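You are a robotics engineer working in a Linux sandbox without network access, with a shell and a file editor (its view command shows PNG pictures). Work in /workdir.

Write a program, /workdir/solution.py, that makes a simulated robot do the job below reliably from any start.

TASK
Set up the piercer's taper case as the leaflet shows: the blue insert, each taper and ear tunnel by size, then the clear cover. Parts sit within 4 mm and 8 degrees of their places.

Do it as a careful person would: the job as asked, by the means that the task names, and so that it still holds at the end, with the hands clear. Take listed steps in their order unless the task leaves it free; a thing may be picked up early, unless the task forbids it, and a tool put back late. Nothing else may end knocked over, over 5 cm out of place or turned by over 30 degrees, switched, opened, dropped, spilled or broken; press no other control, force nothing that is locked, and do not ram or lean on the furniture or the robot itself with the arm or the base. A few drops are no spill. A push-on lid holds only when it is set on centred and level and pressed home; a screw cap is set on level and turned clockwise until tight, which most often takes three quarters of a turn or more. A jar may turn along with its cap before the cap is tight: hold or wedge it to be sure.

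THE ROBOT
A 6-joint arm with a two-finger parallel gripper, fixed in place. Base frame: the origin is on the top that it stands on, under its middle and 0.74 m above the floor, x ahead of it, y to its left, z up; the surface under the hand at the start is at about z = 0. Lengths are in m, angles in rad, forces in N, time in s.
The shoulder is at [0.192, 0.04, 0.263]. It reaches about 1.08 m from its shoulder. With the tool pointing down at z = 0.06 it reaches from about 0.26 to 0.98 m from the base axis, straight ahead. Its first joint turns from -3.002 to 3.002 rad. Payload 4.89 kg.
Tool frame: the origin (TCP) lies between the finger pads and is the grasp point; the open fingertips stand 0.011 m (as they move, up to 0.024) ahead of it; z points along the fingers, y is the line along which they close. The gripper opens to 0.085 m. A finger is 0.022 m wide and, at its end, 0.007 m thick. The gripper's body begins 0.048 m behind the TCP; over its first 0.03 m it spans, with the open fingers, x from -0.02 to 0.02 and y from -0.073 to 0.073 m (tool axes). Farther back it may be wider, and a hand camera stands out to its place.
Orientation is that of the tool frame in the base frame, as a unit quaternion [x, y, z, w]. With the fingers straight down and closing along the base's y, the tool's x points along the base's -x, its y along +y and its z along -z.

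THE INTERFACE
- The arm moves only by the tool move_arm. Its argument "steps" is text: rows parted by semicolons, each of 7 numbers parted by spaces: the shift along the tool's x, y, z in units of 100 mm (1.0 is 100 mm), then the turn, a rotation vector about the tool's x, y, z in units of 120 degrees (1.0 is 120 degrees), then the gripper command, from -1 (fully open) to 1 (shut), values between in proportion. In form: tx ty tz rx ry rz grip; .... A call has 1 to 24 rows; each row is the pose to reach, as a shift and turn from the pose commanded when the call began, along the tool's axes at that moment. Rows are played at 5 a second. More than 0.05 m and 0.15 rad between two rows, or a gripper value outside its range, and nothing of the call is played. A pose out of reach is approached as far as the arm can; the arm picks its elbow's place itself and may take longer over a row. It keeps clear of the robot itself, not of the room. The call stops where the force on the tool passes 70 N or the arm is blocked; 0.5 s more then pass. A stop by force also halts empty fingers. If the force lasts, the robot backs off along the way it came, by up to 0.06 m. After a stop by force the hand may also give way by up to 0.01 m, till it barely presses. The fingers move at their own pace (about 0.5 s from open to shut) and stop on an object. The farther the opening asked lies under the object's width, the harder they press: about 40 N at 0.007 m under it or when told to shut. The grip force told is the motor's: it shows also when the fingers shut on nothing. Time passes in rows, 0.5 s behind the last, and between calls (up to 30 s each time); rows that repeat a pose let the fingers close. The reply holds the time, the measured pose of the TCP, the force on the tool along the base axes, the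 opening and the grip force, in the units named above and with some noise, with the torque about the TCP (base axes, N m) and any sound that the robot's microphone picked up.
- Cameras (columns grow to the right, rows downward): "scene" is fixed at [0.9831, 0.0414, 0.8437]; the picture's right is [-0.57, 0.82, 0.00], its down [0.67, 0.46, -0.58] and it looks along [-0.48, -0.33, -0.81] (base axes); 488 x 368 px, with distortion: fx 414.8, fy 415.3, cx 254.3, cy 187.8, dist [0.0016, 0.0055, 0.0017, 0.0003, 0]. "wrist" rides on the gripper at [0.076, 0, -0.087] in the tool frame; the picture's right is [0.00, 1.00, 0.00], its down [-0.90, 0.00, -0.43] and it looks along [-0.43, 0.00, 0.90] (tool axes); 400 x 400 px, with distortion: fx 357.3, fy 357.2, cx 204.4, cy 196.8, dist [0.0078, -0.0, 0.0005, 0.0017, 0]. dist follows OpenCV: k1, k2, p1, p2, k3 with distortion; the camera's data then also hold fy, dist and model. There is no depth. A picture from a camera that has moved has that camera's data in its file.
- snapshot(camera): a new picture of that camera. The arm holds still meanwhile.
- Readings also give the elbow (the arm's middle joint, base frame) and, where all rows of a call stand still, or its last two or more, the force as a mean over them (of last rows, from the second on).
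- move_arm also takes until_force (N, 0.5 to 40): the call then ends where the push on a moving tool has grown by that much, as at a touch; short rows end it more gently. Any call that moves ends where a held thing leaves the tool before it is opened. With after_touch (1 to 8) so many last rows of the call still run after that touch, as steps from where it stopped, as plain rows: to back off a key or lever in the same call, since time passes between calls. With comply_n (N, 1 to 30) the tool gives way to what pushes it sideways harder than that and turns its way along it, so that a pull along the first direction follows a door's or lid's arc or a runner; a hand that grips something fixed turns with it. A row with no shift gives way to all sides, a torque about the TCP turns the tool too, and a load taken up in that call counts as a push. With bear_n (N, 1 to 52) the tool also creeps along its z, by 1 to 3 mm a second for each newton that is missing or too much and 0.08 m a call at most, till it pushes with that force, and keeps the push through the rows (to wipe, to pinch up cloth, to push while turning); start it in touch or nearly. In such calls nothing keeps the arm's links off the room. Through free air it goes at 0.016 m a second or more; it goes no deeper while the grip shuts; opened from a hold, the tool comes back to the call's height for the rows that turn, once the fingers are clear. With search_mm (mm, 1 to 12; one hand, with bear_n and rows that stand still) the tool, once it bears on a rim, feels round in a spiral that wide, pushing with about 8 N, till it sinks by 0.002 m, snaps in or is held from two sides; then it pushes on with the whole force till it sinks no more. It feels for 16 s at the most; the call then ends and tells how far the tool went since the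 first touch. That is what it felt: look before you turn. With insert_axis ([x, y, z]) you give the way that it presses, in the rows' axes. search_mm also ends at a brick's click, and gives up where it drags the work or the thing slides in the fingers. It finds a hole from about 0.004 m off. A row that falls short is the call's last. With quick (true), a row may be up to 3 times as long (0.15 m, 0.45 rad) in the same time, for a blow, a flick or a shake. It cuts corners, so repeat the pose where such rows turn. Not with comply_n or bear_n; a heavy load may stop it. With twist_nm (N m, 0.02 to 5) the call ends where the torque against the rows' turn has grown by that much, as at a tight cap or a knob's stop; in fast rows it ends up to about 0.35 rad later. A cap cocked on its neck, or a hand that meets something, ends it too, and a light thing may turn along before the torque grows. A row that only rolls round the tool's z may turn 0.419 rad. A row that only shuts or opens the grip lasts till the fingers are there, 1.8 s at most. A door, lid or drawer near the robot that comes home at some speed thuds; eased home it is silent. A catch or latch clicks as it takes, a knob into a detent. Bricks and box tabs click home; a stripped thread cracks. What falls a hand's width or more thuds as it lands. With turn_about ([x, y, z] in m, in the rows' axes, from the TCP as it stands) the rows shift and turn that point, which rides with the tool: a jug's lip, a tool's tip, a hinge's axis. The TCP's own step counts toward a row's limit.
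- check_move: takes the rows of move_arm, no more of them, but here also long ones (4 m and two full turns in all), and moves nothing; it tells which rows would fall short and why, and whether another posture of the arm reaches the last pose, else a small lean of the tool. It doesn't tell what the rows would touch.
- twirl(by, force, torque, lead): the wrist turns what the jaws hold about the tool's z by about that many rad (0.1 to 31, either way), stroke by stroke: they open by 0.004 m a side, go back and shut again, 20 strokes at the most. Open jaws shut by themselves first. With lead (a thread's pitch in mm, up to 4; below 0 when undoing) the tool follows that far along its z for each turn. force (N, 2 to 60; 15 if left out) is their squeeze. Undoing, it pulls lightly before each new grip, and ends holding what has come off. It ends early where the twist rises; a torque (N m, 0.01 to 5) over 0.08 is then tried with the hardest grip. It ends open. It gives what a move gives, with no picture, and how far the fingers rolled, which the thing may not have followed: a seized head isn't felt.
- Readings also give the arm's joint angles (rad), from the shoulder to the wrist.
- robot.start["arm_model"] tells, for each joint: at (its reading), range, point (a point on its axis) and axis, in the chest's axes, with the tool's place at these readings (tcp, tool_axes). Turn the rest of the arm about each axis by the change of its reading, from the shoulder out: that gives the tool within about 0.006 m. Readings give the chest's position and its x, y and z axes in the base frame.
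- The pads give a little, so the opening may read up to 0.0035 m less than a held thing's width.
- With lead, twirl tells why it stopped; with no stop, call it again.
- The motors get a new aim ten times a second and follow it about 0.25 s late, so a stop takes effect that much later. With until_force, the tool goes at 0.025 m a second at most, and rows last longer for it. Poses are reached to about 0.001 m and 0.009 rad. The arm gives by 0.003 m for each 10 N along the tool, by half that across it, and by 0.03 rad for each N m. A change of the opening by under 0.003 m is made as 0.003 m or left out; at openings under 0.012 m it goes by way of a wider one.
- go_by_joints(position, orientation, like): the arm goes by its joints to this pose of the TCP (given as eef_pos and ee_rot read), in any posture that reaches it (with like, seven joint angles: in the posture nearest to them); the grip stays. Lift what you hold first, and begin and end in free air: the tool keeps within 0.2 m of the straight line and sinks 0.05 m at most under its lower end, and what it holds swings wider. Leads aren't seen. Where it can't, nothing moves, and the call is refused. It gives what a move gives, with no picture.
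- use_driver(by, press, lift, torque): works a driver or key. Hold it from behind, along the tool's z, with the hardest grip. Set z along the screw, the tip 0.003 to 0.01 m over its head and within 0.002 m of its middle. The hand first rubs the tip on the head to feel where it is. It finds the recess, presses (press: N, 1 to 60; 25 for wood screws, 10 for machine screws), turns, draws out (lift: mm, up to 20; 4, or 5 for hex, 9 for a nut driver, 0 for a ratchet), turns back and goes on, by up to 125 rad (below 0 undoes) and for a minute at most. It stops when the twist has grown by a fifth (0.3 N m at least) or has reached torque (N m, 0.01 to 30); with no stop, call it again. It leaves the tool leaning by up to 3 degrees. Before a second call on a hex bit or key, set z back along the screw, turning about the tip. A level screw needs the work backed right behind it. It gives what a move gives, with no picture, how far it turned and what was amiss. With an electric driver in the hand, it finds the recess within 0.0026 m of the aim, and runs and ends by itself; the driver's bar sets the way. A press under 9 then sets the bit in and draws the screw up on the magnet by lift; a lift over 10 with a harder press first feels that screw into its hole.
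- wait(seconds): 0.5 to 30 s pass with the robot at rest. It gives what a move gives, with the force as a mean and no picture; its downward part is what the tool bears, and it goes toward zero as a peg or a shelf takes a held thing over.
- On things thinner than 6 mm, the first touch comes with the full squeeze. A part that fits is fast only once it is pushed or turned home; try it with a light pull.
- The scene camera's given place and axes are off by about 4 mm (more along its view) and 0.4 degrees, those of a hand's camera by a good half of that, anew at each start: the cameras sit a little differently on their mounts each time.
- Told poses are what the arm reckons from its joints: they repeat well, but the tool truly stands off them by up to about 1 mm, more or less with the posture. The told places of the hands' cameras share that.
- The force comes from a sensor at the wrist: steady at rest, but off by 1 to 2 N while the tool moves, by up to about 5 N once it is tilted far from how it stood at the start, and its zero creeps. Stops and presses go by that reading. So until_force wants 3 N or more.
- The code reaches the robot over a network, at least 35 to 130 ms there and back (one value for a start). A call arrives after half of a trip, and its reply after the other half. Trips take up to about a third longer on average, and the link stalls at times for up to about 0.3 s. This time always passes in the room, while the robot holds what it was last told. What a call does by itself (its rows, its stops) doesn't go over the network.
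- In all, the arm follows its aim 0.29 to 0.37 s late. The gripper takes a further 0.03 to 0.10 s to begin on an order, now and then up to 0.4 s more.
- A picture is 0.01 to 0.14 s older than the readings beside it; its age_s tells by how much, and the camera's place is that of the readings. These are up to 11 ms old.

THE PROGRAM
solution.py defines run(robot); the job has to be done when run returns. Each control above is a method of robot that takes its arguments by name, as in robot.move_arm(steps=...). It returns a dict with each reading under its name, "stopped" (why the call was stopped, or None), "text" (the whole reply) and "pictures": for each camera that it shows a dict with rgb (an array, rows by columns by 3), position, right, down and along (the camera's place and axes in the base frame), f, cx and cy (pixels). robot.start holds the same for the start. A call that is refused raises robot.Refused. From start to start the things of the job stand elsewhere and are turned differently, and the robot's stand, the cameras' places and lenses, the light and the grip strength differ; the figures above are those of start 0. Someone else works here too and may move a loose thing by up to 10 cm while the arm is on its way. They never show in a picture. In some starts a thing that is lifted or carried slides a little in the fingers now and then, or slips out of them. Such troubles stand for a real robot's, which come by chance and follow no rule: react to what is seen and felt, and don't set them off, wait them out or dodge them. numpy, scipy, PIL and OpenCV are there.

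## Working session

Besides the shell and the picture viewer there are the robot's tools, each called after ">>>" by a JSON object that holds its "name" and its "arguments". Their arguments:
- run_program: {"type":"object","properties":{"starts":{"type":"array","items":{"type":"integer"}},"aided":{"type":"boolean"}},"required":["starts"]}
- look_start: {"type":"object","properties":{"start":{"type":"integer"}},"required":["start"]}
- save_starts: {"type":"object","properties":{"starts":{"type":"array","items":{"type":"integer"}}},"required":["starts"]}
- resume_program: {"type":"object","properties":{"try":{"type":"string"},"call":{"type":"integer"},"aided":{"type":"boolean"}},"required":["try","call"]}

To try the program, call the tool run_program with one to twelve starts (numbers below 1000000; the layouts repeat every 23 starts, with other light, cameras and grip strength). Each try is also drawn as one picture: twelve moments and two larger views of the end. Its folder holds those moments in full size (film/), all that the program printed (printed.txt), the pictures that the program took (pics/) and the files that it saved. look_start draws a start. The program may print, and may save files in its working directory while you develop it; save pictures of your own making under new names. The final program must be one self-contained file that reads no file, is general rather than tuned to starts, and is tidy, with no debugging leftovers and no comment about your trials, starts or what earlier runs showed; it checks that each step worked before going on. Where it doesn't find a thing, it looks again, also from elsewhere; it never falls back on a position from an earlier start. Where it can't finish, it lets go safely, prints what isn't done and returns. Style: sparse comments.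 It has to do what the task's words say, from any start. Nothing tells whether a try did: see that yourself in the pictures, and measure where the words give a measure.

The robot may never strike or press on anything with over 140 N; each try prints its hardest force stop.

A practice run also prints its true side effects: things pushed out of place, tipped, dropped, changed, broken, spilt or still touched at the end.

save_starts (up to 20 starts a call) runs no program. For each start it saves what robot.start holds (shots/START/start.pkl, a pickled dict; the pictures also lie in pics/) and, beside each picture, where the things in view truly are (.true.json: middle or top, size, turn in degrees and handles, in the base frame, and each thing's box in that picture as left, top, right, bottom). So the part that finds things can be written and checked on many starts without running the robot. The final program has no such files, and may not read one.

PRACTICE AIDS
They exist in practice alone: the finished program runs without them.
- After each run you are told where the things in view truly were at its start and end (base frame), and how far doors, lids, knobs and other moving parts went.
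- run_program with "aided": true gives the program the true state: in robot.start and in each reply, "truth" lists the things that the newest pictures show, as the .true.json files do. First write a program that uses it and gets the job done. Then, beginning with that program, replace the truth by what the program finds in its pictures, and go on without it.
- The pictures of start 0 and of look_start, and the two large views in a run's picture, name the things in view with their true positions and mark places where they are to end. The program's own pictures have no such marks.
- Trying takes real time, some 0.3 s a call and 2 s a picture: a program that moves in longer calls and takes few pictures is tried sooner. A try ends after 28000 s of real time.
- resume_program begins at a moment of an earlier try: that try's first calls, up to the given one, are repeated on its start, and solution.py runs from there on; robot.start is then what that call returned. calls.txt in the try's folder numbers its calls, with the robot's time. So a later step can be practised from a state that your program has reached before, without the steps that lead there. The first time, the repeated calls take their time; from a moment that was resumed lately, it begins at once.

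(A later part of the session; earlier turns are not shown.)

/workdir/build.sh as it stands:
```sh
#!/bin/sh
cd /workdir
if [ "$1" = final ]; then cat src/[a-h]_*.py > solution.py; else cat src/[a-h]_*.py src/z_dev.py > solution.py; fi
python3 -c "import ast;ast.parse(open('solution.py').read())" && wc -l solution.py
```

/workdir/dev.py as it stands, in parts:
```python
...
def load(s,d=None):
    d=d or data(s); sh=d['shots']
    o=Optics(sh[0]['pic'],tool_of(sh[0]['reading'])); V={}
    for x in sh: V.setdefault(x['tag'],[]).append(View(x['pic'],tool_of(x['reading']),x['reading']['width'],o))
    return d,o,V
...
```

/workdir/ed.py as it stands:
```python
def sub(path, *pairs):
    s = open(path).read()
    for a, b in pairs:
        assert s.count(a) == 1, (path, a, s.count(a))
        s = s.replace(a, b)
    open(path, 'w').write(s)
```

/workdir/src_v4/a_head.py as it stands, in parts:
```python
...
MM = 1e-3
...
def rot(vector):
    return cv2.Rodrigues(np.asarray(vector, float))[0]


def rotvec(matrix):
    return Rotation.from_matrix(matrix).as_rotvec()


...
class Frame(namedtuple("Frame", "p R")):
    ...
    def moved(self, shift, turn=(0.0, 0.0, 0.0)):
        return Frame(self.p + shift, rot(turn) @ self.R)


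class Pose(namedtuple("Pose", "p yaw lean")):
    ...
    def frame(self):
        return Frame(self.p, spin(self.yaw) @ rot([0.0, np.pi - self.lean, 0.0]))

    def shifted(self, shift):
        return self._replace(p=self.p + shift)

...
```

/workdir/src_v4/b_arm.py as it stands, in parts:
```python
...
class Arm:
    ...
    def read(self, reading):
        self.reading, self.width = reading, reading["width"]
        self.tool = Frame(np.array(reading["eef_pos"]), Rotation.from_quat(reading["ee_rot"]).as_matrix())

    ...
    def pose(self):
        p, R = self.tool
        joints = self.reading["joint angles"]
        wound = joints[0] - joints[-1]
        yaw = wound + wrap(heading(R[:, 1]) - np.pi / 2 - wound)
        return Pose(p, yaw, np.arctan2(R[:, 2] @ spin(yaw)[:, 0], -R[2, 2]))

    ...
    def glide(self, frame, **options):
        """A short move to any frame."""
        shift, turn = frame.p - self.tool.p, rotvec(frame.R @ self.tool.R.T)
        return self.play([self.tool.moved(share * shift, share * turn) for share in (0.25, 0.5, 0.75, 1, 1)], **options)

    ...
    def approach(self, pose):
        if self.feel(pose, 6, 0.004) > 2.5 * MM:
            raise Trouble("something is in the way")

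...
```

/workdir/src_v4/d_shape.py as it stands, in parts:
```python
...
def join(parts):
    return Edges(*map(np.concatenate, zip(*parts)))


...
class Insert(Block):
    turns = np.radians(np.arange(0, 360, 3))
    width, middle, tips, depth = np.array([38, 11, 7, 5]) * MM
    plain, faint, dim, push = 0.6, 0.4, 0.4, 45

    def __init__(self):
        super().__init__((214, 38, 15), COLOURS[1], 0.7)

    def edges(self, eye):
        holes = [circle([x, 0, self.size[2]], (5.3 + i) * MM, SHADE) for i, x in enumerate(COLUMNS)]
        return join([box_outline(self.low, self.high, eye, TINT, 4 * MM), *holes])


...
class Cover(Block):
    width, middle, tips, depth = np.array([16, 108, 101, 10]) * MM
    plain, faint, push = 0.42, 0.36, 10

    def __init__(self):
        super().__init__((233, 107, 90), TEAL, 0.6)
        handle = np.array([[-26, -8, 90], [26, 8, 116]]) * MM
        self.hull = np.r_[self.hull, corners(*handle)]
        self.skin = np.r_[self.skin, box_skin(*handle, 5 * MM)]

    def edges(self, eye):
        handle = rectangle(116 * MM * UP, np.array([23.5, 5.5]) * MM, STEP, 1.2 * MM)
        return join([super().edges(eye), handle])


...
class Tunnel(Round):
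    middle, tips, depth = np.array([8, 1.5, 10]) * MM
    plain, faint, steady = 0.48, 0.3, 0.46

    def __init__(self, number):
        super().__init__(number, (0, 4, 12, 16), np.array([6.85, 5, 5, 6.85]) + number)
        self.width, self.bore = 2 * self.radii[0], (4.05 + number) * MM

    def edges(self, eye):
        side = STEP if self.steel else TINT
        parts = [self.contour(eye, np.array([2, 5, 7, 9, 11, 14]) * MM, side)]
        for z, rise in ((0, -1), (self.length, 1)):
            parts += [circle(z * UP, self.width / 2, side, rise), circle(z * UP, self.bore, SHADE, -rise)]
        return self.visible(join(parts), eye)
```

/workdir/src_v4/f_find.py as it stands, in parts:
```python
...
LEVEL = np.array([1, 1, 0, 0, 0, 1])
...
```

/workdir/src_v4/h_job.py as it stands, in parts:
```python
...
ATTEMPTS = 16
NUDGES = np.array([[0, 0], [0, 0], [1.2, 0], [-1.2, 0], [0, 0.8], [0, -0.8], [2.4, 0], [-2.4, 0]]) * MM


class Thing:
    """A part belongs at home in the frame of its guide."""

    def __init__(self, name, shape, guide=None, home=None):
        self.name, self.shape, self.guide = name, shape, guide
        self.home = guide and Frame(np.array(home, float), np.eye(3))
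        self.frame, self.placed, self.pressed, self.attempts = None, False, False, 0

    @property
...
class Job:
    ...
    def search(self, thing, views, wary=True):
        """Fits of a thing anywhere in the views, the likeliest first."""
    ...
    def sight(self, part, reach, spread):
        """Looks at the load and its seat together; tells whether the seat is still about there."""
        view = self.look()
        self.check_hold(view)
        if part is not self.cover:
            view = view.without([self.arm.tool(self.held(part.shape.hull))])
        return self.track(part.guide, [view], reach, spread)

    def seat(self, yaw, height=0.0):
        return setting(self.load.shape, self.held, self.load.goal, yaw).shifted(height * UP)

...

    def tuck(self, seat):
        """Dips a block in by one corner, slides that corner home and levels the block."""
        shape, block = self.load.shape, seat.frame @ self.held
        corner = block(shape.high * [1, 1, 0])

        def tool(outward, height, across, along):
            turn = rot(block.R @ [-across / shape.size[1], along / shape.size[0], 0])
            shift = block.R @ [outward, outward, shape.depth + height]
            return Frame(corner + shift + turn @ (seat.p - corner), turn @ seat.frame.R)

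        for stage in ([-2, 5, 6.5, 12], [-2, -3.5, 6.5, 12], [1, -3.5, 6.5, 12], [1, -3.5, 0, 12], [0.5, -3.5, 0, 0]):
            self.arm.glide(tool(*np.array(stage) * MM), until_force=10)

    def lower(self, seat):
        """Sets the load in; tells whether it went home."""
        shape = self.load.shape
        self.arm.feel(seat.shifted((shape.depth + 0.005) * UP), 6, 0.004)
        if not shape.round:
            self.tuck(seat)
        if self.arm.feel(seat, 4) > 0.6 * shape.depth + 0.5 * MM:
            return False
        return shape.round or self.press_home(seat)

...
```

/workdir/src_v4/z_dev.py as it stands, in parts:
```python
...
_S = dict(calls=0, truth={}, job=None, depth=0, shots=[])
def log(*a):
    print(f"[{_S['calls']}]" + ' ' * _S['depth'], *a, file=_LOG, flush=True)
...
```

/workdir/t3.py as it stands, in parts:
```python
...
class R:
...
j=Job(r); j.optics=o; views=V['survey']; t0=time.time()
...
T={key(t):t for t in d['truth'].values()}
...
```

```bash
cd /workdir && grep -H "track .* False" runs/02*/log.txt runs/018*/log.txt runs/017*/log.txt | sed 's/log.txt://; s/runs\///' | cut -c1-170; cat t7.py
```

```text
020_start15/[184]   track 14 mm taper False q -0.00 (713.3,-236.4,7.9) tilt 90 err [-27.7 -74.4  -0.1] true tilt 90
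020_start17/[400]   track 16 mm ear tunnel False q 0.28 (392.0,-47.8,9.8) tilt 88 err [-0.   0.2 -0.2] true tilt 90
020_start22/[461]   track 14 mm ear tunnel False q -0.00 (412.0,-62.4,8.0) tilt 0 err [-58.   -6.4   0. ] true tilt 0
020_start22/[548]   track 16 mm ear tunnel False q 0.25 (403.7,-25.7,9.0) tilt 88 err [-0.3 -0.7 -0. ] true tilt 90
020_start22/[708]  track insert False q 0.37 (668.4,-119.3,11.5) yaw 45.8 tilt 0.0 err [-0.6 -0.3 -0.5] true yaw 45.0 tilt 0
020_start22/[708]  track insert False q 0.37 (668.4,-119.3,11.5) yaw 45.8 tilt 0.0 err [-0.6 -0.3 -0.5] true yaw 45.0 tilt 0
020_start22/[708]  track insert False q 0.37 (668.4,-119.3,11.5) yaw 45.8 tilt 0.0 err [-0.6 -0.3 -0.5] true yaw 45.0 tilt 0
020_start22/[708]  track insert False q 0.37 (668.4,-119.3,11.5) yaw 45.8 tilt 0.0 err [-0.6 -0.3 -0.5] true yaw 45.0 tilt 0
020_start22/[708]  track insert False q 0.37 (668.4,-119.3,11.5) yaw 45.8 tilt 0.0 err [-0.6 -0.3 -0.5] true yaw 45.0 tilt 0
020_start22/[708]  track insert False q 0.37 (668.4,-119.3,11.5) yaw 45.8 tilt 0.0 err [-0.6 -0.3 -0.5] true yaw 45.0 tilt 0
020_start25/[363]   track 16 mm ear tunnel False q 0.01 (378.2,-215.9,14.0) tilt 0 err [-67.8  -0.9   0. ] true tilt 0
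020_start35/[434]   track 20 mm ear tunnel False q 0.28 (272.7,-69.1,8.0) tilt 0 err [-0.3 -0.1  0. ] true tilt 0
020_start8/[50]   track insert False q 0.02 (700.6,-326.0,7.5) yaw 180.0 tilt 0.0 err [ 66.6 -12.   -0.5] true yaw 180.0 tilt 0
018_start18/[144]   track insert False q -0.01 (680.3,-300.5,7.5) yaw 149.9 tilt 0.0 err [-63.7  -8.5  -0.5] true yaw 151.0 tilt 0
018_start18/[1011]  track insert False q 0.40 (708.4,-120.4,11.5) yaw 1.4 tilt 0.0 err [-0.6 -0.4 -0.5] true yaw 1.0 tilt 0
018_start18/[1011]  track insert False q 0.40 (708.4,-120.4,11.5) yaw 1.4 tilt 0.0 err [-0.6 -0.4 -0.5] true yaw 1.0 tilt 0
018_start18/[1011]  track insert False q 0.40 (708.4,-120.4,11.5) yaw 1.4 tilt 0.0 err [-0.6 -0.4 -0.5] true yaw 1.0 tilt 0
018_start18/[1011]  track insert False q 0.40 (708.4,-120.4,11.5) yaw 1.4 tilt 0.0 err [-0.6 -0.4 -0.5] true yaw 1.0 tilt 0
018_start18/[1011]  track insert False q 0.40 (708.4,-120.4,11.5) yaw 1.4 tilt 0.0 err [-0.6 -0.4 -0.5] true yaw 1.0 tilt 0
018_start18/[1011]  track insert False q 0.40 (708.4,-120.4,11.5) yaw 1.4 tilt 0.0 err [-0.6 -0.4 -0.5] true yaw 1.0 tilt 0
018_start2/[800]  track insert False q 0.00 (692.4,-220.4,11.5) yaw -179.9 tilt 0.3 err [ 0.4 -0.4 -0.5] true yaw 180.0 tilt 0
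018_start2/[809]  track insert False q 0.00 (691.9,-221.6,11.5) yaw -179.3 tilt 0.3 err [-0.1 -1.6 -0.5] true yaw 180.0 tilt 0
018_start2/[818]  track insert False q 0.00 (691.6,-221.1,11.5) yaw -179.5 tilt 0.3 err [-0.4 -1.1 -0.5] true yaw 180.0 tilt 0
018_start2/[827]  track insert False q 0.00 (692.0,-220.5,11.5) yaw -179.9 tilt 0.3 err [-0.  -0.5 -0.5] true yaw 180.0 tilt 0
018_start2/[836]  track insert False q 0.00 (691.7,-220.6,11.5) yaw -179.9 tilt 0.3 err [-0.3 -0.6 -0.5] true yaw 180.0 tilt 0
018_start2/[845]  track insert False q 0.00 (692.7,-220.7,11.5) yaw -179.9 tilt 0.3 err [ 0.7 -0.7 -0.5] true yaw 180.0 tilt 0
018_start2/[854]  track case False q 0.00 (691.8,-198.9,7.0) yaw -179.8 tilt 1.0 err [ 0.8 -0.9 -0. ] true yaw -180.0 tilt 0
018_start2/[863]  track case False q 0.00 (691.4,-198.7,7.0) yaw -179.7 tilt 1.0 err [ 0.4 -0.7 -0. ] true yaw -180.0 tilt 0
018_start2/[872]  track case False q 0.00 (691.4,-198.7,7.0) yaw -179.8 tilt 1.0 err [ 0.4 -0.7 -0. ] true yaw -180.0 tilt 0
018_start2/[881]  track case False q 0.00 (691.4,-198.5,7.0) yaw -179.8 tilt 1.0 err [ 0.4 -0.5 -0. ] true yaw -180.0 tilt 0
018_start2/[890]  track case False q 0.00 (691.5,-198.5,7.0) yaw -179.8 tilt 1.0 err [ 0.5 -0.5 -0. ] true yaw -180.0 tilt 0
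018_start2/[899]  track case False q 0.00 (691.5,-198.6,7.0) yaw -179.8 tilt 1.0 err [ 0.5 -0.6 -0. ] true yaw -180.0 tilt 0
018_start2/[954]  track case False q 0.09 (691.6,-206.4,6.9) yaw 179.7 tilt 13.9 err [ 0.6 -8.4 -0.1] true yaw -180.0 tilt 0
018_start2/[963]  track case False q 0.04 (691.6,-206.4,6.9) yaw 179.7 tilt 13.9 err [ 0.6 -8.4 -0.1] true yaw -180.0 tilt 0
018_start2/[963]  track case False q 0.09 (691.6,-206.4,6.9) yaw 179.7 tilt 13.9 err [ 0.6 -8.4 -0.1] true yaw -180.0 tilt 0
018_start2/[972]  track case False q 0.02 (691.6,-206.4,6.9) yaw 179.7 tilt 13.9 err [ 0.6 -8.4 -0.1] true yaw -180.0 tilt 0
018_start2/[972]  track case False q 0.09 (691.6,-206.4,6.9) yaw 179.7 tilt 13.9 err [ 0.6 -8.4 -0.1] true yaw -180.0 tilt 0
018_start2/[981]  track case False q 0.02 (691.6,-206.4,6.9) yaw 179.7 tilt 13.9 err [ 0.6 -8.4 -0.1] true yaw -180.0 tilt 0
018_start2/[981]  track case False q 0.09 (691.6,-206.4,6.9) yaw 179.7 tilt 13.9 err [ 0.6 -8.4 -0.1] true yaw -180.0 tilt 0
018_start2/[990]  track case False q 0.06 (691.6,-206.4,6.9) yaw 179.7 tilt 13.9 err [ 0.6 -8.4 -0.1] true yaw -180.0 tilt 0
018_start2/[990]  track case False q 0.09 (691.6,-206.4,6.9) yaw 179.7 tilt 13.9 err [ 0.6 -8.4 -0.1] true yaw -180.0 tilt 0
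018_start2/[999]  track case False q 0.04 (691.6,-206.4,6.9) yaw 179.7 tilt 13.9 err [ 0.6 -8.4 -0.1] true yaw -180.0 tilt 0
018_start2/[999]  track case False q 0.09 (691.6,-206.4,6.9) yaw 179.7 tilt 13.9 err [ 0.6 -8.4 -0.1] true yaw -180.0 tilt 0
018_start2/[1008]  track case False q 0.01 (691.6,-206.4,6.9) yaw 179.7 tilt 13.9 err [ 0.6 -8.4 -0.1] true yaw -180.0 tilt 0
018_start2/[1155]   track case False q 0.23 (691.6,-206.4,6.9) yaw 179.7 tilt 13.9 err [ 0.6 -8.4 -0.1] true yaw -180.0 tilt 0
018_start2/[1877]   track 20 mm ear tunnel False q 0.15 (824.4,-231.6,14.5) tilt 92 err [219.4 -57.6   2.5] true tilt 0
018_start2/[2669]   track 20 mm ear tunnel False q 0.23 (804.9,-206.9,15.9) tilt 88 err [201.9 -14.9   3.9] true tilt 0
018_start2/[2896]   track 20 mm ear tunnel False q 0.25 (259.3,-573.3,12.5) tilt 99 err [-343.7 -381.3    0.5] true tilt 0
018_start2/[3093]   track 20 mm ear tunnel False q 0.25 (808.9,-242.9,10.2) tilt 26 err [205.9 -50.9  -1.8] true tilt 0
018_start2/[3271]   track 20 mm ear tunnel False q 0.22 (802.7,-245.5,9.3) tilt 27 err [199.7 -53.5  -2.7] true tilt 0
018_start2/[3487]   track 20 mm ear tunnel False q 0.26 (807.0,-233.6,8.2) tilt 100 err [204.  -41.6  -3.8] true tilt 0
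018_start2/[3967]   track 20 mm ear tunnel False q 0.28 (807.0,-235.5,17.7) tilt 89 err [204.  -43.5   5.7] true tilt 0
018_start2/[4322]   track 20 mm ear tunnel False q 0.16 (529.2,-239.2,17.1) tilt 92 err [-73.8 -47.2   5.1] true tilt 0
018_start21/[91]   track insert False q 0.06 (595.4,-346.8,7.5) yaw -5.3 tilt 0.0 err [-68.6  14.2  -0.5] true yaw -5.0 tilt 0
from dev import *
X=shots(sys.argv[1]); calls=list(map(int,sys.argv[2:]))
ims=[cv2.resize(x['view'].rgb,None,fx=1.5,fy=1.5,interpolation=cv2.INTER_CUBIC) for x in X if x['call'] in calls]
mont(ims,3,'m.png')grep: runs/017*/log.txt: No such file or directory
```

```bash
cd /workdir && python3 - <<'E'
import glob,re,collections,numpy as np
D=collections.defaultdict(list)
for f in glob.glob('runs/020*/log.txt'):
    cur=''
    for l in open(f):
        m=re.search(r'\] *(pick|place|review|install|released)',l)
        if m: cur=m.group(1)
        m=re.search(r'track (?:\d+ mm )?(.*) (True|False) q (\S+)',l)
        if m: D[cur,m.group(1)].append(float(m.group(3)))
for k,v in sorted(D.items()): print(k,len(v),np.sort(v)[:8], np.median(v))
E
```

```text
('install', 'cover') 190 [0.39 0.4  0.42 0.43 0.45 0.46 0.47 0.47] 0.59
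('pick', 'cover') 13 [0.53 0.54 0.54 0.54 0.55 0.55 0.55 0.56] 0.55
('pick', 'ear tunnel') 95 [-0.    0.01  0.25  0.28  0.28  0.33  0.37  0.43] 0.62
('pick', 'insert') 13 [0.02 0.88 0.89 0.89 0.89 0.89 0.89 0.9 ] 0.89
('pick', 'taper') 81 [-0.    0.24  0.28  0.31  0.33  0.35  0.36  0.36] 0.56
('place', 'case') 202 [0.62 0.63 0.63 0.64 0.65 0.65 0.67 0.67] 0.76
('place', 'insert') 146 [0.6  0.61 0.62 0.62 0.63 0.66 0.66 0.66] 0.79
('released', 'case') 96 [0.52 0.53 0.56 0.59 0.6  0.6  0.64 0.68] 0.77
('released', 'insert') 72 [0.58 0.59 0.6  0.62 0.62 0.63 0.63 0.64] 0.73
('review', 'case') 79 [0.71 0.71 0.71 0.71 0.71 0.71 0.76 0.76] 0.8
('review', 'insert') 78 [0.37 0.37 0.37 0.37 0.37 0.37 0.47 0.47] 0.61
```

```bash
cd /workdir && python3 - <<'E'
from ed import sub
sub('src/d_shape.py',
("""    plain, faint, steady = 0.48, 0.3, 0.46
""","""    plain, steady = 0.48, 0.46
"""),
("""        self.width, self.bore = 2 * self.radii[0], (4.05 + number) * MM
""","""        self.width, self.bore = 2 * self.radii[0], (4.05 + number) * MM
        self.faint = 0.3 if self.steel else 0.2
"""),
("""    width, middle, tips, depth = np.array([38, 11, 7, 5]) * MM""","""    width, middle, tips, depth, play = np.array([38, 11, 7, 5, 0]) * MM"""),
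("""    width, middle, tips, depth = np.array([16, 108, 101, 10]) * MM""","""    width, middle, tips, depth, play = np.array([16, 108, 101, 10, 2]) * MM"""),
)
sub('src/h_job.py',
('''        """Dips a block in by one corner, slides that corner home and levels the block."""
        shape, block = self.load.shape, seat.frame @ self.held
        corner = block(shape.high * [1, 1, 0])

        def tool(outward, height, across, along):
            turn = rot(block.R @ [-across / shape.size[1], along / shape.size[0], 0])
            shift = block.R @ [outward, outward, shape.depth + height]
            return Frame(corner + shift + turn @ (seat.p - corner), turn @ seat.frame.R)

        for stage in ([-2, 5, 6.5, 12], [-2, -3.5, 6.5, 12], [1, -3.5, 6.5, 12], [1, -3.5, 0, 12], [0.5, -3.5, 0, 0]):
            self.arm.glide(tool(*np.array(stage) * MM), until_force=10)
''','''        """Dips a block in by one corner, slides that corner home and levels the block; gives the seat that it is
        then over, for a block with play is slid so far that it takes the case along."""
        shape, block = self.load.shape, seat.frame @ self.held
        corner = block(shape.high * [1, 1, 0])

        def tool(outward, height, across, along, slid):
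            turn = rot(block.R @ [-across / shape.size[1], along / shape.size[0], 0])
            shift = block.R @ [outward + slid * shape.play / MM, outward, shape.depth + height]
            return Frame(corner + shift + turn @ (seat.p - corner), turn @ seat.frame.R)

        for stage in TUCK:
            self.arm.glide(tool(*stage), until_force=10)
        return seat.shifted(shape.play * block.R[:, 0])
'''),
("""            self.tuck(seat)
""","""            seat = self.tuck(seat)
"""),
("""[2.4, 0], [-2.4, 0]]) * MM
""","""[2.4, 0], [-2.4, 0]]) * MM
# The leading corner's way out and up from its place on the rim, how much higher the block is across and along
# from it, and how often its play is added lengthwise.
TUCK = np.array([[-2, 5, 6.5, 12, -1], [-2, -3.5, 6.5, 12, -1], [1, -3.5, 6.5, 12, 1.5],
                 [1, -3.5, 0, 12, 1.5], [0.5, -3.5, 0, 0, 1]]) * MM
"""))
E
cat > body.py <<'E'
P=T['cover']; g0=j.grip; yaw=j.arm.pose.yaw
for ex in (0,2.5,-2.5,4,-4):
    j.grip=j.held=g0.moved(np.array([ex*MM,0,0]))
    a.approach(j.seat(yaw,0.045))
    j.sight(P, 8*MM, 2*LEVEL)
    log('EX',ex,'ok',j.lower(j.seat(yaw)))
a.approach(j.seat(yaw,0.045)); j.sight(P, 8*MM, 2*LEVEL)
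E
python3 mkresume.py 020_start23 552 body.py
```

```text
1630 solution.py
resume 020_start23 at 551
```

>>> {"name": "resume_program", "arguments": {"try": "020_start23", "call": 551, "aided": true}}

```text
start 23: the program ran to its end; ended at 1154 s after 53 calls; force stops 0; side effects: wj cover is still touched; picture: runs/021_start23/film.png
truly, at the start (base frame, m): taper case middle [0.568, -0.205, 0.007], turned 174.0 degrees; taper insert middle [0.554, -0.331, 0.008], turned 173.0 degrees; taper middle [0.826, -0.278, 0.041], turned 180.0 degrees; taper middle [0.77, -0.336, 0.042], turned 180.0 degrees; ear tunnel middle [0.391, -0.222, 0.014], turned 112.0 degrees; taper middle [0.882, -0.336, 0.044], turned 180.0 degrees; ear tunnel middle [0.256, -0.073, 0.008], turned -42.0 degrees; taper middle [0.882, -0.278, 0.045], turned 180.0 degrees; ear tunnel middle [0.253, -0.284, 0.011], turned -114.0 degrees; taper middle [0.826, -0.336, 0.047], turned 180.0 degrees; ear tunnel middle [0.398, -0.136, 0.008], turned -43.0 degrees; taper middle [0.607, -0.085, 0.042], turned 74.0 degrees; ear tunnel middle [0.431, -0.056, 0.008], turned -114.0 degrees; case cover middle [0.27, -0.367, 0.058], turned 179.0 degrees; drip board middle [0.317, -0.226, 0.003], turned 177.0 degrees
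truly, at the end (base frame, m): taper case middle [0.583, -0.207, 0.007], turned 170.0 degrees; taper insert middle [0.578, -0.228, 0.012], turned 170.0 degrees; taper middle [0.665, -0.243, 0.039], turned -43.0 degrees; taper middle [0.633, -0.238, 0.04], turned -55.0 degrees; ear tunnel middle [0.643, -0.192, 0.012], turned 89.0 degrees; taper middle [0.6, -0.232, 0.042], turned -66.0 degrees; ear tunnel middle [0.609, -0.187, 0.012], turned 34.0 degrees; taper middle [0.565, -0.226, 0.043], turned -100.0 degrees; ear tunnel middle [0.575, -0.182, 0.012], turned 37.0 degrees; taper middle [0.53, -0.22, 0.045], turned -114.0 degrees; ear tunnel middle [0.539, -0.175, 0.012], turned -86.0 degrees; taper middle [0.494, -0.214, 0.046], turned 152.0 degrees; ear tunnel middle [0.502, -0.168, 0.012], turned -94.0 degrees; case cover middle [0.57, -0.205, 0.11], turned 170.0 degrees; drip board middle [0.317, -0.226, 0.003], turned 177.0 degrees; drying rack middle [0.826, -0.307, 0.009], turned 180.0 degrees
```

```bash
cd /workdir && grep -v "settle\|search" runs/021_start23/log.txt | cut -c1-210
```

```text
[553] hold slid -0.0 [ -0.3   0.  125. ] lean 0.0 w 16.1 (568.0,-203.9,107.2) yaw -6.2 tilt 0.2 err [1.  0.1 0.2] true yaw 174.0 tilt 0
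[553] track case True q 0.70 (568.2,-204.3,7.0) yaw 174.1 tilt 0.0 err [ 0.2  0.7 -0. ] true yaw 174.0 tilt 0
[559] tucked [-2.9, -0.6, -3.7] [0.06, 0.23, 0.04]
[560] feel 4 off [ 0.6 -0.3  0.5] mrad [-2.2 -3.8  7.5] F [-0.6, -0.2, -2.6] T [0.06, 0.01, -0.03]
[562] press 10 0.1 [[-2.1, 0.1, 5.7], [-0.8, -0.4, -3.4]]
[562] EX 0 ok True
[564] hold slid 0.0 [  2.2   0.  125. ] lean 0.0 w 16.1 (568.0,-204.4,107.1) yaw -5.8 tilt 0.2 err [-1.   0.6  0.1] true yaw 174.0 tilt 1
[564] track case True q 0.67 (569.5,-204.3,7.0) yaw 174.1 tilt 0.0 err [ 0.5  0.7 -0. ] true yaw 174.0 tilt 0
[569] TRUTH case moved [0.569, -0.205, 0.007] -> [0.572, -0.205, 0.007] tilt 0
[569] TRUTH insert moved [0.567, -0.227, 0.012] -> [0.57, -0.227, 0.012] tilt 0
[569] TRUTH 16 mm ear tunnel moved [0.559, -0.18, 0.012] -> [0.562, -0.18, 0.012] tilt 0
[569] TRUTH 18 mm taper moved [0.518, -0.222, 0.045] -> [0.521, -0.222, 0.045] tilt 0
[569] TRUTH 18 mm ear tunnel moved [0.523, -0.176, 0.012] -> [0.526, -0.176, 0.012] tilt 0
[570] tucked [-2.0, -0.1, -5.1] [0.19, 0.34, -0.02]
[571] feel 4 off [ 0.2 -0.4  0.1] mrad [  5.4 -12.2   2.9] F [-1.0, -1.3, -3.8] T [0.23, -0.25, 0.01]
[573] press 10 -0.3 [[-1.2, -0.6, 7.2], [-0.4, -1.4, -2.8]]
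[573] EX 2.5 ok True
[575] hold slid 0.0 [ -2.8   0.  125. ] lean 0.0 w 16.1 (569.6,-204.4,106.6) yaw -5.7 tilt 0.4 err [ 3.6 -0.4 -0.4] true yaw 174.0 tilt 1
[575] track case True q 0.62 (573.1,-204.9,7.0) yaw 173.8 tilt 0.0 err [ 0.1  0.1 -0. ] true yaw 174.0 tilt 0
[581] tucked [-1.2, -0.5, -3.7] [0.07, -0.18, 0.0]
[582] feel 4 off [0.9 0.5 6. ] mrad [ 0.1  2.1 -0.6] F [0.1, -0.9, -4.4] T [0.12, -0.01, 0.0]
[584] press 10 3.9 [[2.7, -0.2, 13.0], [1.8, -0.5, -4.1]]
[584] EX -2.5 ok False
[586] hold slid 0.0 [  3.7   0.  125. ] lean 0.0 w 16.1 (572.4,-205.2,107.1) yaw -6.2 tilt 0.1 err [-1.6  0.8  0.1] true yaw 174.0 tilt 2
[586] track case True q 0.68 (572.4,-204.7,7.0) yaw 173.7 tilt 0.0 err [ 0.4  0.3 -0. ] true yaw 174.0 tilt 0
[590] TRUTH case moved [0.572, -0.205, 0.007] -> [0.584, -0.207, 0.007] tilt 0
[590] TRUTH insert moved [0.57, -0.227, 0.012] -> [0.58, -0.229, 0.012] tilt 0
[590] TRUTH 10 mm taper moved [0.656, -0.237, 0.039] -> [0.669, -0.247, 0.039] tilt 9
[590] TRUTH 10 mm ear tunnel moved [0.662, -0.191, 0.012] -> [0.675, -0.198, 0.012] tilt 0
[590] TRUTH 12 mm taper moved [0.625, -0.233, 0.04] -> [0.634, -0.239, 0.04] tilt 0
[590] TRUTH 12 mm ear tunnel moved [0.63, -0.187, 0.012] -> [0.644, -0.193, 0.012] tilt 0
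[590] TRUTH 14 mm taper moved [0.591, -0.23, 0.042] -> [0.601, -0.232, 0.042] tilt 0
[590] TRUTH 14 mm ear tunnel moved [0.596, -0.184, 0.012] -> [0.61, -0.188, 0.012] tilt 0
[590] TRUTH 16 mm taper moved [0.556, -0.226, 0.043] -> [0.567, -0.226, 0.043] tilt 0
[590] TRUTH 16 mm ear tunnel moved [0.562, -0.181, 0.012] -> [0.576, -0.182, 0.012] tilt 0
[590] TRUTH 18 mm taper moved [0.521, -0.222, 0.045] -> [0.531, -0.22, 0.045] tilt 0
[590] TRUTH 18 mm ear tunnel moved [0.526, -0.176, 0.012] -> [0.54, -0.175, 0.012] tilt 0
[590] TRUTH 20 mm taper moved [0.484, -0.217, 0.046] -> [0.495, -0.214, 0.046] tilt 0
[590] TRUTH 20 mm ear tunnel moved [0.489, -0.172, 0.012] -> [0.504, -0.169, 0.012] tilt 0
[592] tucked [2.4, -2.3, -2.9] [-0.03, -0.36, -0.02]
[593] feel 4 off [1.9 0.7 7.2] mrad [ 4.  -0.1 -3.1] F [2.8, -1.4, -3.8] T [0.16, -0.33, 0.0]
[593] EX 4 ok False
[594] TRUTH 10 mm taper moved [0.669, -0.247, 0.039] -> [0.665, -0.243, 0.039] tilt 0
[595] hold slid -0.0 [ -4.3   0.  125. ] lean 0.0 w 16.1 (571.1,-204.3,106.8) yaw -6.1 tilt 0.5 err [ 8.1 -0.3 -2.2] true yaw 174.0 tilt 0
[595] track case True q 0.38 (579.9,-205.8,7.0) yaw 170.2 tilt 0.0 err [-3.1  1.2 -0. ] true yaw 170.0 tilt 0
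[601] tucked [2.0, -1.7, -3.1] [-0.01, -0.42, 0.02]
[602] feel 4 off [2.1 0.4 7.5] mrad [-4.   0.5  1.7] F [0.5, -1.0, -3.2] T [0.06, -0.26, 0.01]
[602] EX -4 ok False
[604] hold slid -0.0 [ -4.3   0.  125. ] lean 0.0 w 16.1 (578.6,-205.6,107.3) yaw -9.8 tilt 0.3 err [ 8.6 -0.6 -2.7] true yaw 170.0 tilt 1
[604] track case True q 0.66 (583.1,-206.4,7.0) yaw 170.3 tilt 0.0 err [ 0.1  0.6 -0. ] true yaw 170.0 tilt 0
[604] end 1154.3 cpu=2
```

```bash
cd /workdir && grep -n "^ *58[5-9]\|^ *59[0-4]" runs/021_start23/calls.txt | cut -c1-250; head -c 600 runs/021_start23/calls.txt; ls runs/021_start23 runs/021_start23/film
```

```text
585:585 1123.5 s move_arm
586:586 1123.7 s snapshot
587:587 1126.3 s move_arm
588:588 1128.0 s move_arm
589:589 1129.7 s move_arm
590:590 1131.4 s move_arm
591:591 1133.1 s move_arm
592:592 1134.8 s move_arm
593:593 1135.9 s move_arm
594:594 1138.8 s move_arm
1 1.4 s move_arm
2 5.1 s move_arm
3 5.2 s snapshot
4 7.3 s move_arm
5 7.4 s snapshot
6 9.6 s move_arm
7 9.6 s snapshot
8 11.8 s move_arm
9 11.8 s snapshot
10 14.0 s move_arm
11 14.0 s snapshot
12 16.4 s move_arm
13 16.5 s snapshot
14 18.6 s move_arm
15 18.7 s snapshot
16 21.3 s move_arm
17 21.3 s snapshot
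18 23.5 s move_arm
19 23.5 s snapshot
20 25.7 s move_arm
21 25.8 s snapshot
22 27.9 s move_arm
23 28.0 s snapshot
24 36.6 s move_arm
25 36.7 s snapshot
26 40.4 s move_arm
27 40.5 s snapshot
28 44.2 s move_arm
29 44.2 s snapshot
30 48.0 s move_arm
31 48.0 s snapshot
32 49.5 s move_arm
33 49.6 runs/021_start23:
calls.txt
film
film.png
log.txt
pics
printed.txt
shots.pkl
solution.py

runs/021_start23/film:
00_0s.png
01_44s.png
02_111s.png
03_140s.png
04_197s.png
05_277s.png
06_389s.png
07_546s.png
08_753s.png
09_883s.png
10_1034s.png
11_1154s.png
```

```bash
cd /workdir && cat > t25.py <<'E'
import glob,re,numpy as np,sys
np.set_printoptions(precision=1,suppress=True)
name=sys.argv[1]
rows=[]
def err(l): return np.array(list(map(float,re.search(r'err \[(.*?)\]',l).group(1).split())))
for f in sorted(sum([glob.glob(f'runs/{b}_*/log.txt') for b in sys.argv[2:]],[])):
    L=open(f).read().split('\n')
    for i,l in enumerate(L):
        if f' pick {name} ' in l:
            try:
                loc=[x for x in L[:i] if f'located {name}' in x][-1]
                yaw=np.radians(float(re.search(r'yaw (\S+)',L[i+1]).group(1))); u=np.array([np.cos(yaw),np.sin(yaw),0])
                seg=L[i:]; end=[k for k,x in enumerate(seg) if ' press ' in x or 'TROUBLE' in x][0]; seg=seg[:end+1]
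                tr=[x for x in seg if f'track {name}' in x][0]
                hold=[x for x in seg if ' hold ' in x][-1]; case=[x for x in seg if 'track case' in x][-1]
                yaw2=np.radians(float(re.search(r'yaw (\S+)',[x for x in seg if 'chose' in x][-1]).group(1))); u2=np.array([np.cos(yaw2),np.sin(yaw2),0])
                r=[err(loc)@u,err(tr)@u,err(hold)@u2,err(case)@u2,(err(hold)-err(case))@u2]; rows.append(r)
                print(f.split('/')[1],np.array(r),seg[-1][:26])
            except Exception as e: pass
print(np.mean(rows,0),np.std(rows,0))
E
python3 t25.py cover 016 018 019 020; python3 t25.py insert 018 019 020 | tail -1
```

```text
018_start12 [1.5 0.6 0.8 0.5 0.2] [801]   press 10 -0.3 [-0.
018_start13 [0.  0.1 0.7 0.3 0.4] [650]   press 10 -0.0 [-1.
018_start14 [-0.5  0.2  1.   0.5  0.4] [819]   press 10 -0.2 [0.6
018_start15 [ 0.1 -0.1  0.3  0.1  0.2] [788]   press 10 -0.1 [0.5
018_start16 [0.  0.5 0.9 0.  0.9] [805]   press 10 -0.2 [0.0
018_start18 [-0.1 -0.3  0.3 -0.1  0.4] [1061]   press 10 -0.2 [0.
018_start19 [0.6 0.9 0.8 0.1 0.7] [726]   press 10 -0.5 [0.5
018_start20 [ 0.6  1.1 -0.  -0.2  0.2] [738]   press 10 -0.3 [-0.
019_start21 [-0.2  1.   1.1  0.3  0.8] [525]   press 10 0.2 [[-1.
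020_start15 [ 0.  -0.2  0.3  0.3  0. ] [618]   press 10 -0.1 [[-1
020_start16 [0.  0.6 1.4 0.1 1.3] [567]   press 10 0.3 [[-2.
020_start17 [-0.1  0.3  0.5 -0.1  0.7] [595]   press 10 -0.2 [[-1
020_start2 [0.6 1.7 1.3 0.2 1.1] [483]   press 10 0.2 [[-1.
020_start22 [-1.1  0.3  0.3 -0.6  0.8] [737]   press 10 -0.2 [[2.
020_start23 [0.6 1.2 1.5 0.2 1.3] [561]   press 10 4.0 [[1.6
020_start25 [ 0.4  0.8  0.9 -0.3  1.2] [507]   press 10 -0.3 [[-1
020_start26 [ 1.8  1.7  1.8  2.  -0.2] [537]   press 10 0.4 [[-2.
020_start28 [ 0.2  0.7  0.1 -0.3  0.5] [548]   press 10 -0.2 [[-2
020_start29 [-0.9 -0.5 -1.1 -1.3  0.2] [521]   press 10 -0.1 [[-2
020_start35 [ 0.2  0.6  0.1 -0.5  0.6] [517]   press 10 0.0 [[-1.
020_start8 [ 0.4  0.6  0.4  0.5 -0.1] [677]   press 10 0.2 [[-2.
[0.2 0.6 0.6 0.1 0.6] [0.7 0.6 0.6 0.6 0.4]
[0.  0.2 0.3 0.2 0.2] [0.6 0.5 0.6 0.5 0.5]
```

```bash
cd /workdir && cat > body.py <<'E'
P=T['cover']; yaw=j.arm.pose.yaw
j.sight(P, 8*MM, 2*LEVEL)
og=a.glide
def tr(): return ' | '.join(f"{k} {_S['truth'][k]['centre']} t{_S['truth'][k]['tilt']} y{_S['truth'][k]['yaw']}" for k in ('case','cover','10 mm taper'))
def g(frame, **o):
    for s in (0.25,0.33,0.5,1):
        og(a.tool.moved(s*(frame.p-a.tool.p), s*rotvec(frame.R@a.tool.R.T)), **o)
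        log('   ', a.tool.p*1e3, a.reading['contact_force'], a.reading['wrist_torque'], tr())
    log('stage')
a.glide=g
log('ok',j.lower(j.seat(yaw)))
E
python3 mkresume.py 021_start23 586 body.py
```

```text
1630 solution.py
resume 021_start23 at 585
```

>>> {"name": "resume_program", "arguments": {"try": "021_start23", "call": 585, "aided": true}}

```text
start 23: the program ran to its end; ended at 1175 s after 28 calls; force stops 0; side effects: wj cover is still touched; picture: runs/022_start23/film.png
truly, at the start (base frame, m): taper case middle [0.568, -0.205, 0.007], turned 174.0 degrees; taper insert middle [0.554, -0.331, 0.008], turned 173.0 degrees; taper middle [0.826, -0.278, 0.041], turned 180.0 degrees; taper middle [0.77, -0.336, 0.042], turned 180.0 degrees; ear tunnel middle [0.391, -0.222, 0.014], turned 112.0 degrees; taper middle [0.882, -0.336, 0.044], turned 180.0 degrees; ear tunnel middle [0.256, -0.073, 0.008], turned -42.0 degrees; taper middle [0.882, -0.278, 0.045], turned 180.0 degrees; ear tunnel middle [0.253, -0.284, 0.011], turned -114.0 degrees; taper middle [0.826, -0.336, 0.047], turned 180.0 degrees; ear tunnel middle [0.398, -0.136, 0.008], turned -43.0 degrees; taper middle [0.607, -0.085, 0.042], turned 74.0 degrees; ear tunnel middle [0.431, -0.056, 0.008], turned -114.0 degrees; case cover middle [0.27, -0.367, 0.058], turned 179.0 degrees; drip board middle [0.317, -0.226, 0.003], turned 177.0 degrees
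truly, at the end (base frame, m): taper case middle [0.579, -0.206, 0.007], turned 173.0 degrees; taper insert middle [0.575, -0.227, 0.012], turned 173.0 degrees; taper middle [0.663, -0.238, 0.039], turned -52.0 degrees; ear tunnel middle [0.668, -0.192, 0.012], turned 170.0 degrees; taper middle [0.631, -0.234, 0.04], turned -53.0 degrees; ear tunnel middle [0.636, -0.188, 0.012], turned 107.0 degrees; taper middle [0.597, -0.23, 0.042], turned -65.0 degrees; ear tunnel middle [0.603, -0.184, 0.012], turned 31.0 degrees; taper middle [0.562, -0.226, 0.043], turned -97.0 degrees; ear tunnel middle [0.569, -0.181, 0.012], turned 50.0 degrees; taper middle [0.527, -0.221, 0.045], turned -97.0 degrees; ear tunnel middle [0.532, -0.176, 0.012], turned -90.0 degrees; taper middle [0.49, -0.217, 0.046], turned 156.0 degrees; ear tunnel middle [0.496, -0.172, 0.012], turned -86.0 degrees; case cover middle [0.577, -0.206, 0.067], turned 174.0 degrees; drip board middle [0.317, -0.226, 0.003], turned 177.0 degrees
```

```bash
cd /workdir && grep -v "settle\|search\|TRUTH" runs/022_start23/log.txt | cut -c1-230
```

```text
[586] hold slid 6.0 [  3.7  -0.  131. ] lean 0.0 w 16.1 (572.0,-204.7,101.8) yaw -6.5 tilt 0.4 err [-3.   1.3  0.8] true yaw 173.0 tilt 0
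[586] track case True q 0.66 (572.2,-204.7,7.0) yaw 173.7 tilt 0.0 err [ 0.2  0.3 -0. ] true yaw 174.0 tilt 0
[588]     [ 576.9 -203.3  152.3] [-1.3, -0.6, -4.0] [0.08, -0.21, -0.01] case [0.572, -0.205, 0.007] t0 y174.0 | cover [0.575, -0.205, 0.079] t1 y174.0 | 10 mm taper [0.657, -0.237, 0.039] t0 y-52.0
[589]     [ 577.3 -202.3  154. ] [-0.2, -0.6, -4.3] [0.08, -0.04, 0.0] case [0.572, -0.205, 0.007] t0 y174.0 | cover [0.575, -0.204, 0.081] t2 y174.0 | 10 mm taper [0.657, -0.237, 0.039] t0 y-52.0
[590]     [ 578.5 -201.3  156.5] [-0.6, -1.3, -4.5] [0.18, -0.09, -0.01] case [0.572, -0.205, 0.007] t0 y174.0 | cover [0.575, -0.205, 0.083] t3 y173.0 | 10 mm taper [0.657, -0.237, 0.039] t0 y-52.0
[591]     [ 579.5 -199.   158.3] [-0.6, -0.8, -4.1] [0.13, -0.1, -0.01] case [0.572, -0.205, 0.007] t0 y174.0 | cover [0.575, -0.203, 0.085] t4 y173.0 | 10 mm taper [0.657, -0.237, 0.039] t0 y-52.0
[591] stage
[592]     [ 579.7 -199.1  156.4] [-1.1, -1.1, -4.0] [0.17, -0.16, 0.0] case [0.572, -0.205, 0.007] t0 y174.0 | cover [0.575, -0.204, 0.083] t4 y173.0 | 10 mm taper [0.657, -0.237, 0.039] t0 y-52.0
[593]     [ 579.6 -199.   154.8] [-1.0, -1.0, -4.0] [0.16, -0.15, 0.0] case [0.572, -0.205, 0.007] t0 y174.0 | cover [0.575, -0.204, 0.081] t4 y173.0 | 10 mm taper [0.657, -0.237, 0.039] t0 y-52.0
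[594]     [ 579.4 -198.9  152.8] [-0.9, 0.2, -4.2] [-0.01, -0.13, 0.0] case [0.572, -0.205, 0.007] t0 y174.0 | cover [0.575, -0.204, 0.079] t5 y174.0 | 10 mm taper [0.657, -0.237, 0.039] t0 y-52.0
[595]     [ 579.3 -199.2  149.5] [-0.9, -0.2, -4.4] [0.05, -0.13, 0.0] case [0.572, -0.205, 0.007] t0 y174.0 | cover [0.575, -0.203, 0.076] t4 y174.0 | 10 mm taper [0.657, -0.237, 0.039] t0 y-52.0
[595] stage
[596]     [ 581.4 -198.9  149.3] [-1.7, -0.2, -3.5] [0.04, -0.05, 0.03] case [0.572, -0.205, 0.007] t0 y174.0 | cover [0.577, -0.203, 0.076] t4 y174.0 | 10 mm taper [0.657, -0.237, 0.039] t0 y-52.0
[597]     [ 582.6 -197.7  149.5] [-4.2, -1.3, -3.2] [0.1, 0.14, 0.06] case [0.572, -0.205, 0.007] t0 y174.0 | cover [0.577, -0.202, 0.076] t5 y174.0 | 10 mm taper [0.657, -0.237, 0.039] t0 y-52.0
[598]     [ 585.2 -197.3  150. ] [-5.3, -0.2, -2.9] [0.1, 0.26, -0.03] case [0.574, -0.205, 0.007] t0 y174.0 | cover [0.58, -0.202, 0.077] t5 y174.0 | 10 mm taper [0.659, -0.237, 0.039] t0 y-52.0
[599]     [ 587.4 -197.3  150.1] [-5.0, -0.4, -4.3] [0.12, 0.33, 0.03] case [0.577, -0.205, 0.007] t0 y173.0 | cover [0.582, -0.202, 0.077] t5 y173.0 | 10 mm taper [0.661, -0.237, 0.039] t0 y-52.0
[599] stage
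[600]     [ 587.7 -199.3  149.3] [-4.6, -0.3, -3.1] [0.06, 0.22, -0.01] case [0.578, -0.206, 0.007] t0 y173.0 | cover [0.583, -0.203, 0.076] t4 y174.0 | 10 mm taper [0.662, -0.238, 0.039] t0 y-52.0
[601]     [ 587.3 -201.   148.5] [-3.1, -0.2, -2.5] [0.15, 0.22, -0.02] case [0.578, -0.206, 0.007] t0 y173.0 | cover [0.583, -0.203, 0.075] t3 y174.0 | 10 mm taper [0.662, -0.238, 0.039] t0 y-52.0
[602]     [ 587.3 -203.1  147.8] [-3.5, 0.2, -3.0] [0.06, 0.13, -0.08] case [0.578, -0.206, 0.007] t0 y173.0 | cover [0.583, -0.204, 0.074] t3 y173.0 | 10 mm taper [0.662, -0.238, 0.039] t0 y-52.0
[603]     [ 587.7 -205.7  147.5] [-3.6, -0.6, -3.3] [0.1, 0.1, -0.15] case [0.578, -0.206, 0.007] t0 y173.0 | cover [0.583, -0.206, 0.074] t3 y174.0 | 10 mm taper [0.663, -0.238, 0.039] t0 y-52.0
[603] stage
[604]     [ 585.4 -205.4  146.1] [-1.1, -0.4, -4.1] [0.06, 0.15, -0.06] case [0.579, -0.206, 0.007] t0 y173.0 | cover [0.582, -0.206, 0.073] t2 y174.0 | 10 mm taper [0.663, -0.238, 0.039] t0 y-52.0
[605]     [ 583.3 -205.5  144.3] [-0.4, -0.3, -3.9] [0.03, 0.0, -0.01] case [0.579, -0.206, 0.007] t0 y173.0 | cover [0.581, -0.206, 0.071] t1 y174.0 | 10 mm taper [0.663, -0.238, 0.039] t0 y-52.0
[606]     [ 580.9 -205.1  143. ] [-0.8, -0.6, -4.3] [-0.01, -0.1, -0.04] case [0.579, -0.206, 0.007] t0 y173.0 | cover [0.579, -0.206, 0.07] t1 y174.0 | 10 mm taper [0.663, -0.238, 0.039] t0 y-52.0
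[607]     [ 578.2 -205.1  142.2] [-0.7, -1.0, -4.3] [0.15, -0.13, 0.0] case [0.579, -0.206, 0.007] t0 y173.0 | cover [0.577, -0.206, 0.069] t0 y174.0 | 10 mm taper [0.663, -0.238, 0.039] t0 y-52.0
[607] stage
[607] tucked [-0.7, -1.0, -4.3] [0.15, -0.13, 0.0]
[608] feel 4 off [0.2 0.4 0.7] mrad [-0.1 -1.9 -1.1] F [-1.0, -0.8, -3.0] T [0.12, -0.21, -0.01]
[610]     [ 578.4 -204.9  135.5] [-1.5, -0.1, 3.6] [-0.01, -0.39, 0.02] case [0.579, -0.206, 0.007] t0 y173.0 | cover [0.578, -0.205, 0.062] t0 y174.0 | 10 mm taper [0.663, -0.238, 0.039] t0 y-52.0
[611]     [ 578.5 -204.8  135.4] [-2.1, 0.6, 3.3] [0.06, -0.27, -0.02] case [0.579, -0.206, 0.007] t0 y173.0 | cover [0.578, -0.205, 0.062] t0 y174.0 | 10 mm taper [0.663, -0.238, 0.039] t0 y-52.0
[612]     [ 578.3 -204.7  135.4] [-1.3, -0.8, -3.3] [0.11, -0.23, 0.0] case [0.579, -0.206, 0.007] t0 y173.0 | cover [0.578, -0.205, 0.062] t0 y174.0 | 10 mm taper [0.663, -0.238, 0.039] t0 y-52.0
[613]     [ 578.3 -205.4  140.2] [-0.8, -0.6, -4.7] [0.07, -0.13, 0.0] case [0.579, -0.206, 0.007] t0 y173.0 | cover [0.577, -0.206, 0.067] t0 y174.0 | 10 mm taper [0.663, -0.238, 0.039] t0 y-52.0
[613] stage
[613] press 10 0.5 [[-1.3, -0.8, -3.3], [-0.8, -0.6, -4.7]]
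[613] ok True
[613] end 1174.5 cpu=1
```

```bash
cd /workdir && python3 - <<'E'
s=open('src/h_job.py').read()
a=s.index('    def tuck(self'); b=s.index('    def lower(self')
s=s[:a]+'''    def tuck(self, seat):
        """Dips a block in by one corner, slides that corner home and levels the block. One with play is slid
        so much farther, which may take the case along; gives the seat that it is then over."""
        shape, block = self.load.shape, seat.frame @ self.held
        corner = block(shape.high * [1, 1, 0])
        for outward, height, across, along in TUCK:
            turn = rot(block.R @ [-across / shape.size[1], along / shape.size[0], 0])
            shift = block.R @ [outward + np.sign(outward) * shape.play, outward, shape.depth + height]
            self.arm.glide(Frame(corner + shift + turn @ (seat.p - corner), turn @ seat.frame.R), until_force=10)
        return seat.shifted(shape.play * block.R[:, 0])

'''+s[b:]
a=s.index("# The leading corner's way"); b=s.index('class Thing:')
s=s[:a]+'''# How far the leading corner is outward and above the rim, and how much higher the block is across and along from it.
TUCK = np.array([[-2, 5, 6.5, 12], [-2, -3.5, 6.5, 12], [1, -3.5, 6.5, 12], [1, -3.5, 0, 12], [0.5, -3.5, 0, 0]]) * MM


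'''+s[b:]
open('src/h_job.py','w').write(s)
E
./build.sh; grep -n "install\|TROUBLE" runs/018_start22/log.txt | cut -c1-170 | tail -40; tail -5 runs/018_start22/printed.txt
```

```text
1624 solution.py
106:[159]   TROUBLE in place : there is no free way
112:[165] install 10 mm taper t=221.8 cpu=56
132:[198] install 12 mm taper t=265.0 cpu=58
152:[231] install 14 mm taper t=311.1 cpu=60
198:[283]  TROUBLE in install : the 14 mm taper does not stay in its place
199:[283] install 14 mm taper t=355.1 cpu=63
202:[292] install 16 mm taper t=364.4 cpu=64
248:[343] install 18 mm taper t=405.5 cpu=66
264:[365]   TROUBLE in place : the move ended early (stopped in row 3: the held thing left the tool)
267:[367] install 18 mm taper t=436.9 cpu=67
371:[527]   TROUBLE in pick : there is no free way
372:[527] install 18 mm taper t=532.3 cpu=101
382:[536]   TROUBLE in pick : there is no room for the fingers at the 18 mm taper
383:[536] install 18 mm taper t=562.1 cpu=127
405:[557]   TROUBLE in pick : there is no free way
406:[557] install 20 mm taper t=597.9 cpu=149
452:[608] install 18 mm taper t=659.3 cpu=152
474:[629]   TROUBLE in pick : there is no free way
475:[629] install 18 mm taper t=669.3 cpu=172
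486:[643]   TROUBLE in pick : something is in the way at the 18 mm taper
487:[643] install 18 mm taper t=726.4 cpu=192
510:[665]   TROUBLE in pick : there is no free way
511:[665] install 18 mm taper t=739.3 cpu=212
534:[683]   TROUBLE in pick : there is no room for the fingers at the 18 mm taper
535:[683] install 18 mm taper t=768.9 cpu=234
547:[698]   TROUBLE in pick : something is in the way at the 18 mm taper
548:[698] install 18 mm taper t=828.2 cpu=254
560:[714]   TROUBLE in pick : something is in the way at the 18 mm taper
561:[714] install 18 mm taper t=866.5 cpu=270
583:[736]   TROUBLE in pick : there is no free way
584:[736] install 18 mm taper t=880.0 cpu=288
607:[754]   TROUBLE in pick : there is no room for the fingers at the 18 mm taper
608:[754] install 18 mm taper t=906.8 cpu=312
619:[768]   TROUBLE in pick : something is in the way at the 18 mm taper
620:[768] install 18 mm taper t=967.6 cpu=335
632:[784]   TROUBLE in pick : something is in the way at the 18 mm taper
633:[784] install 18 mm taper t=1009.2 cpu=355
656:[806]   TROUBLE in pick : there is no free way
657:[806] install 18 mm taper t=1022.8 cpu=372
668:[820]   TROUBLE in pick : something is in the way at the 18 mm taper
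Trying again, as something is in the way at the 18 mm taper.
Trying again, as there is no free way.
Trying again, as something is in the way at the 18 mm taper.
Stopped, as the 18 mm taper could not be put in.
Not in place: 18 mm taper, 10 mm ear tunnel, 12 mm ear tunnel, 14 mm ear tunnel, 16 mm ear tunnel, 18 mm ear tunnel, 20 mm ear tunnel, cover
```

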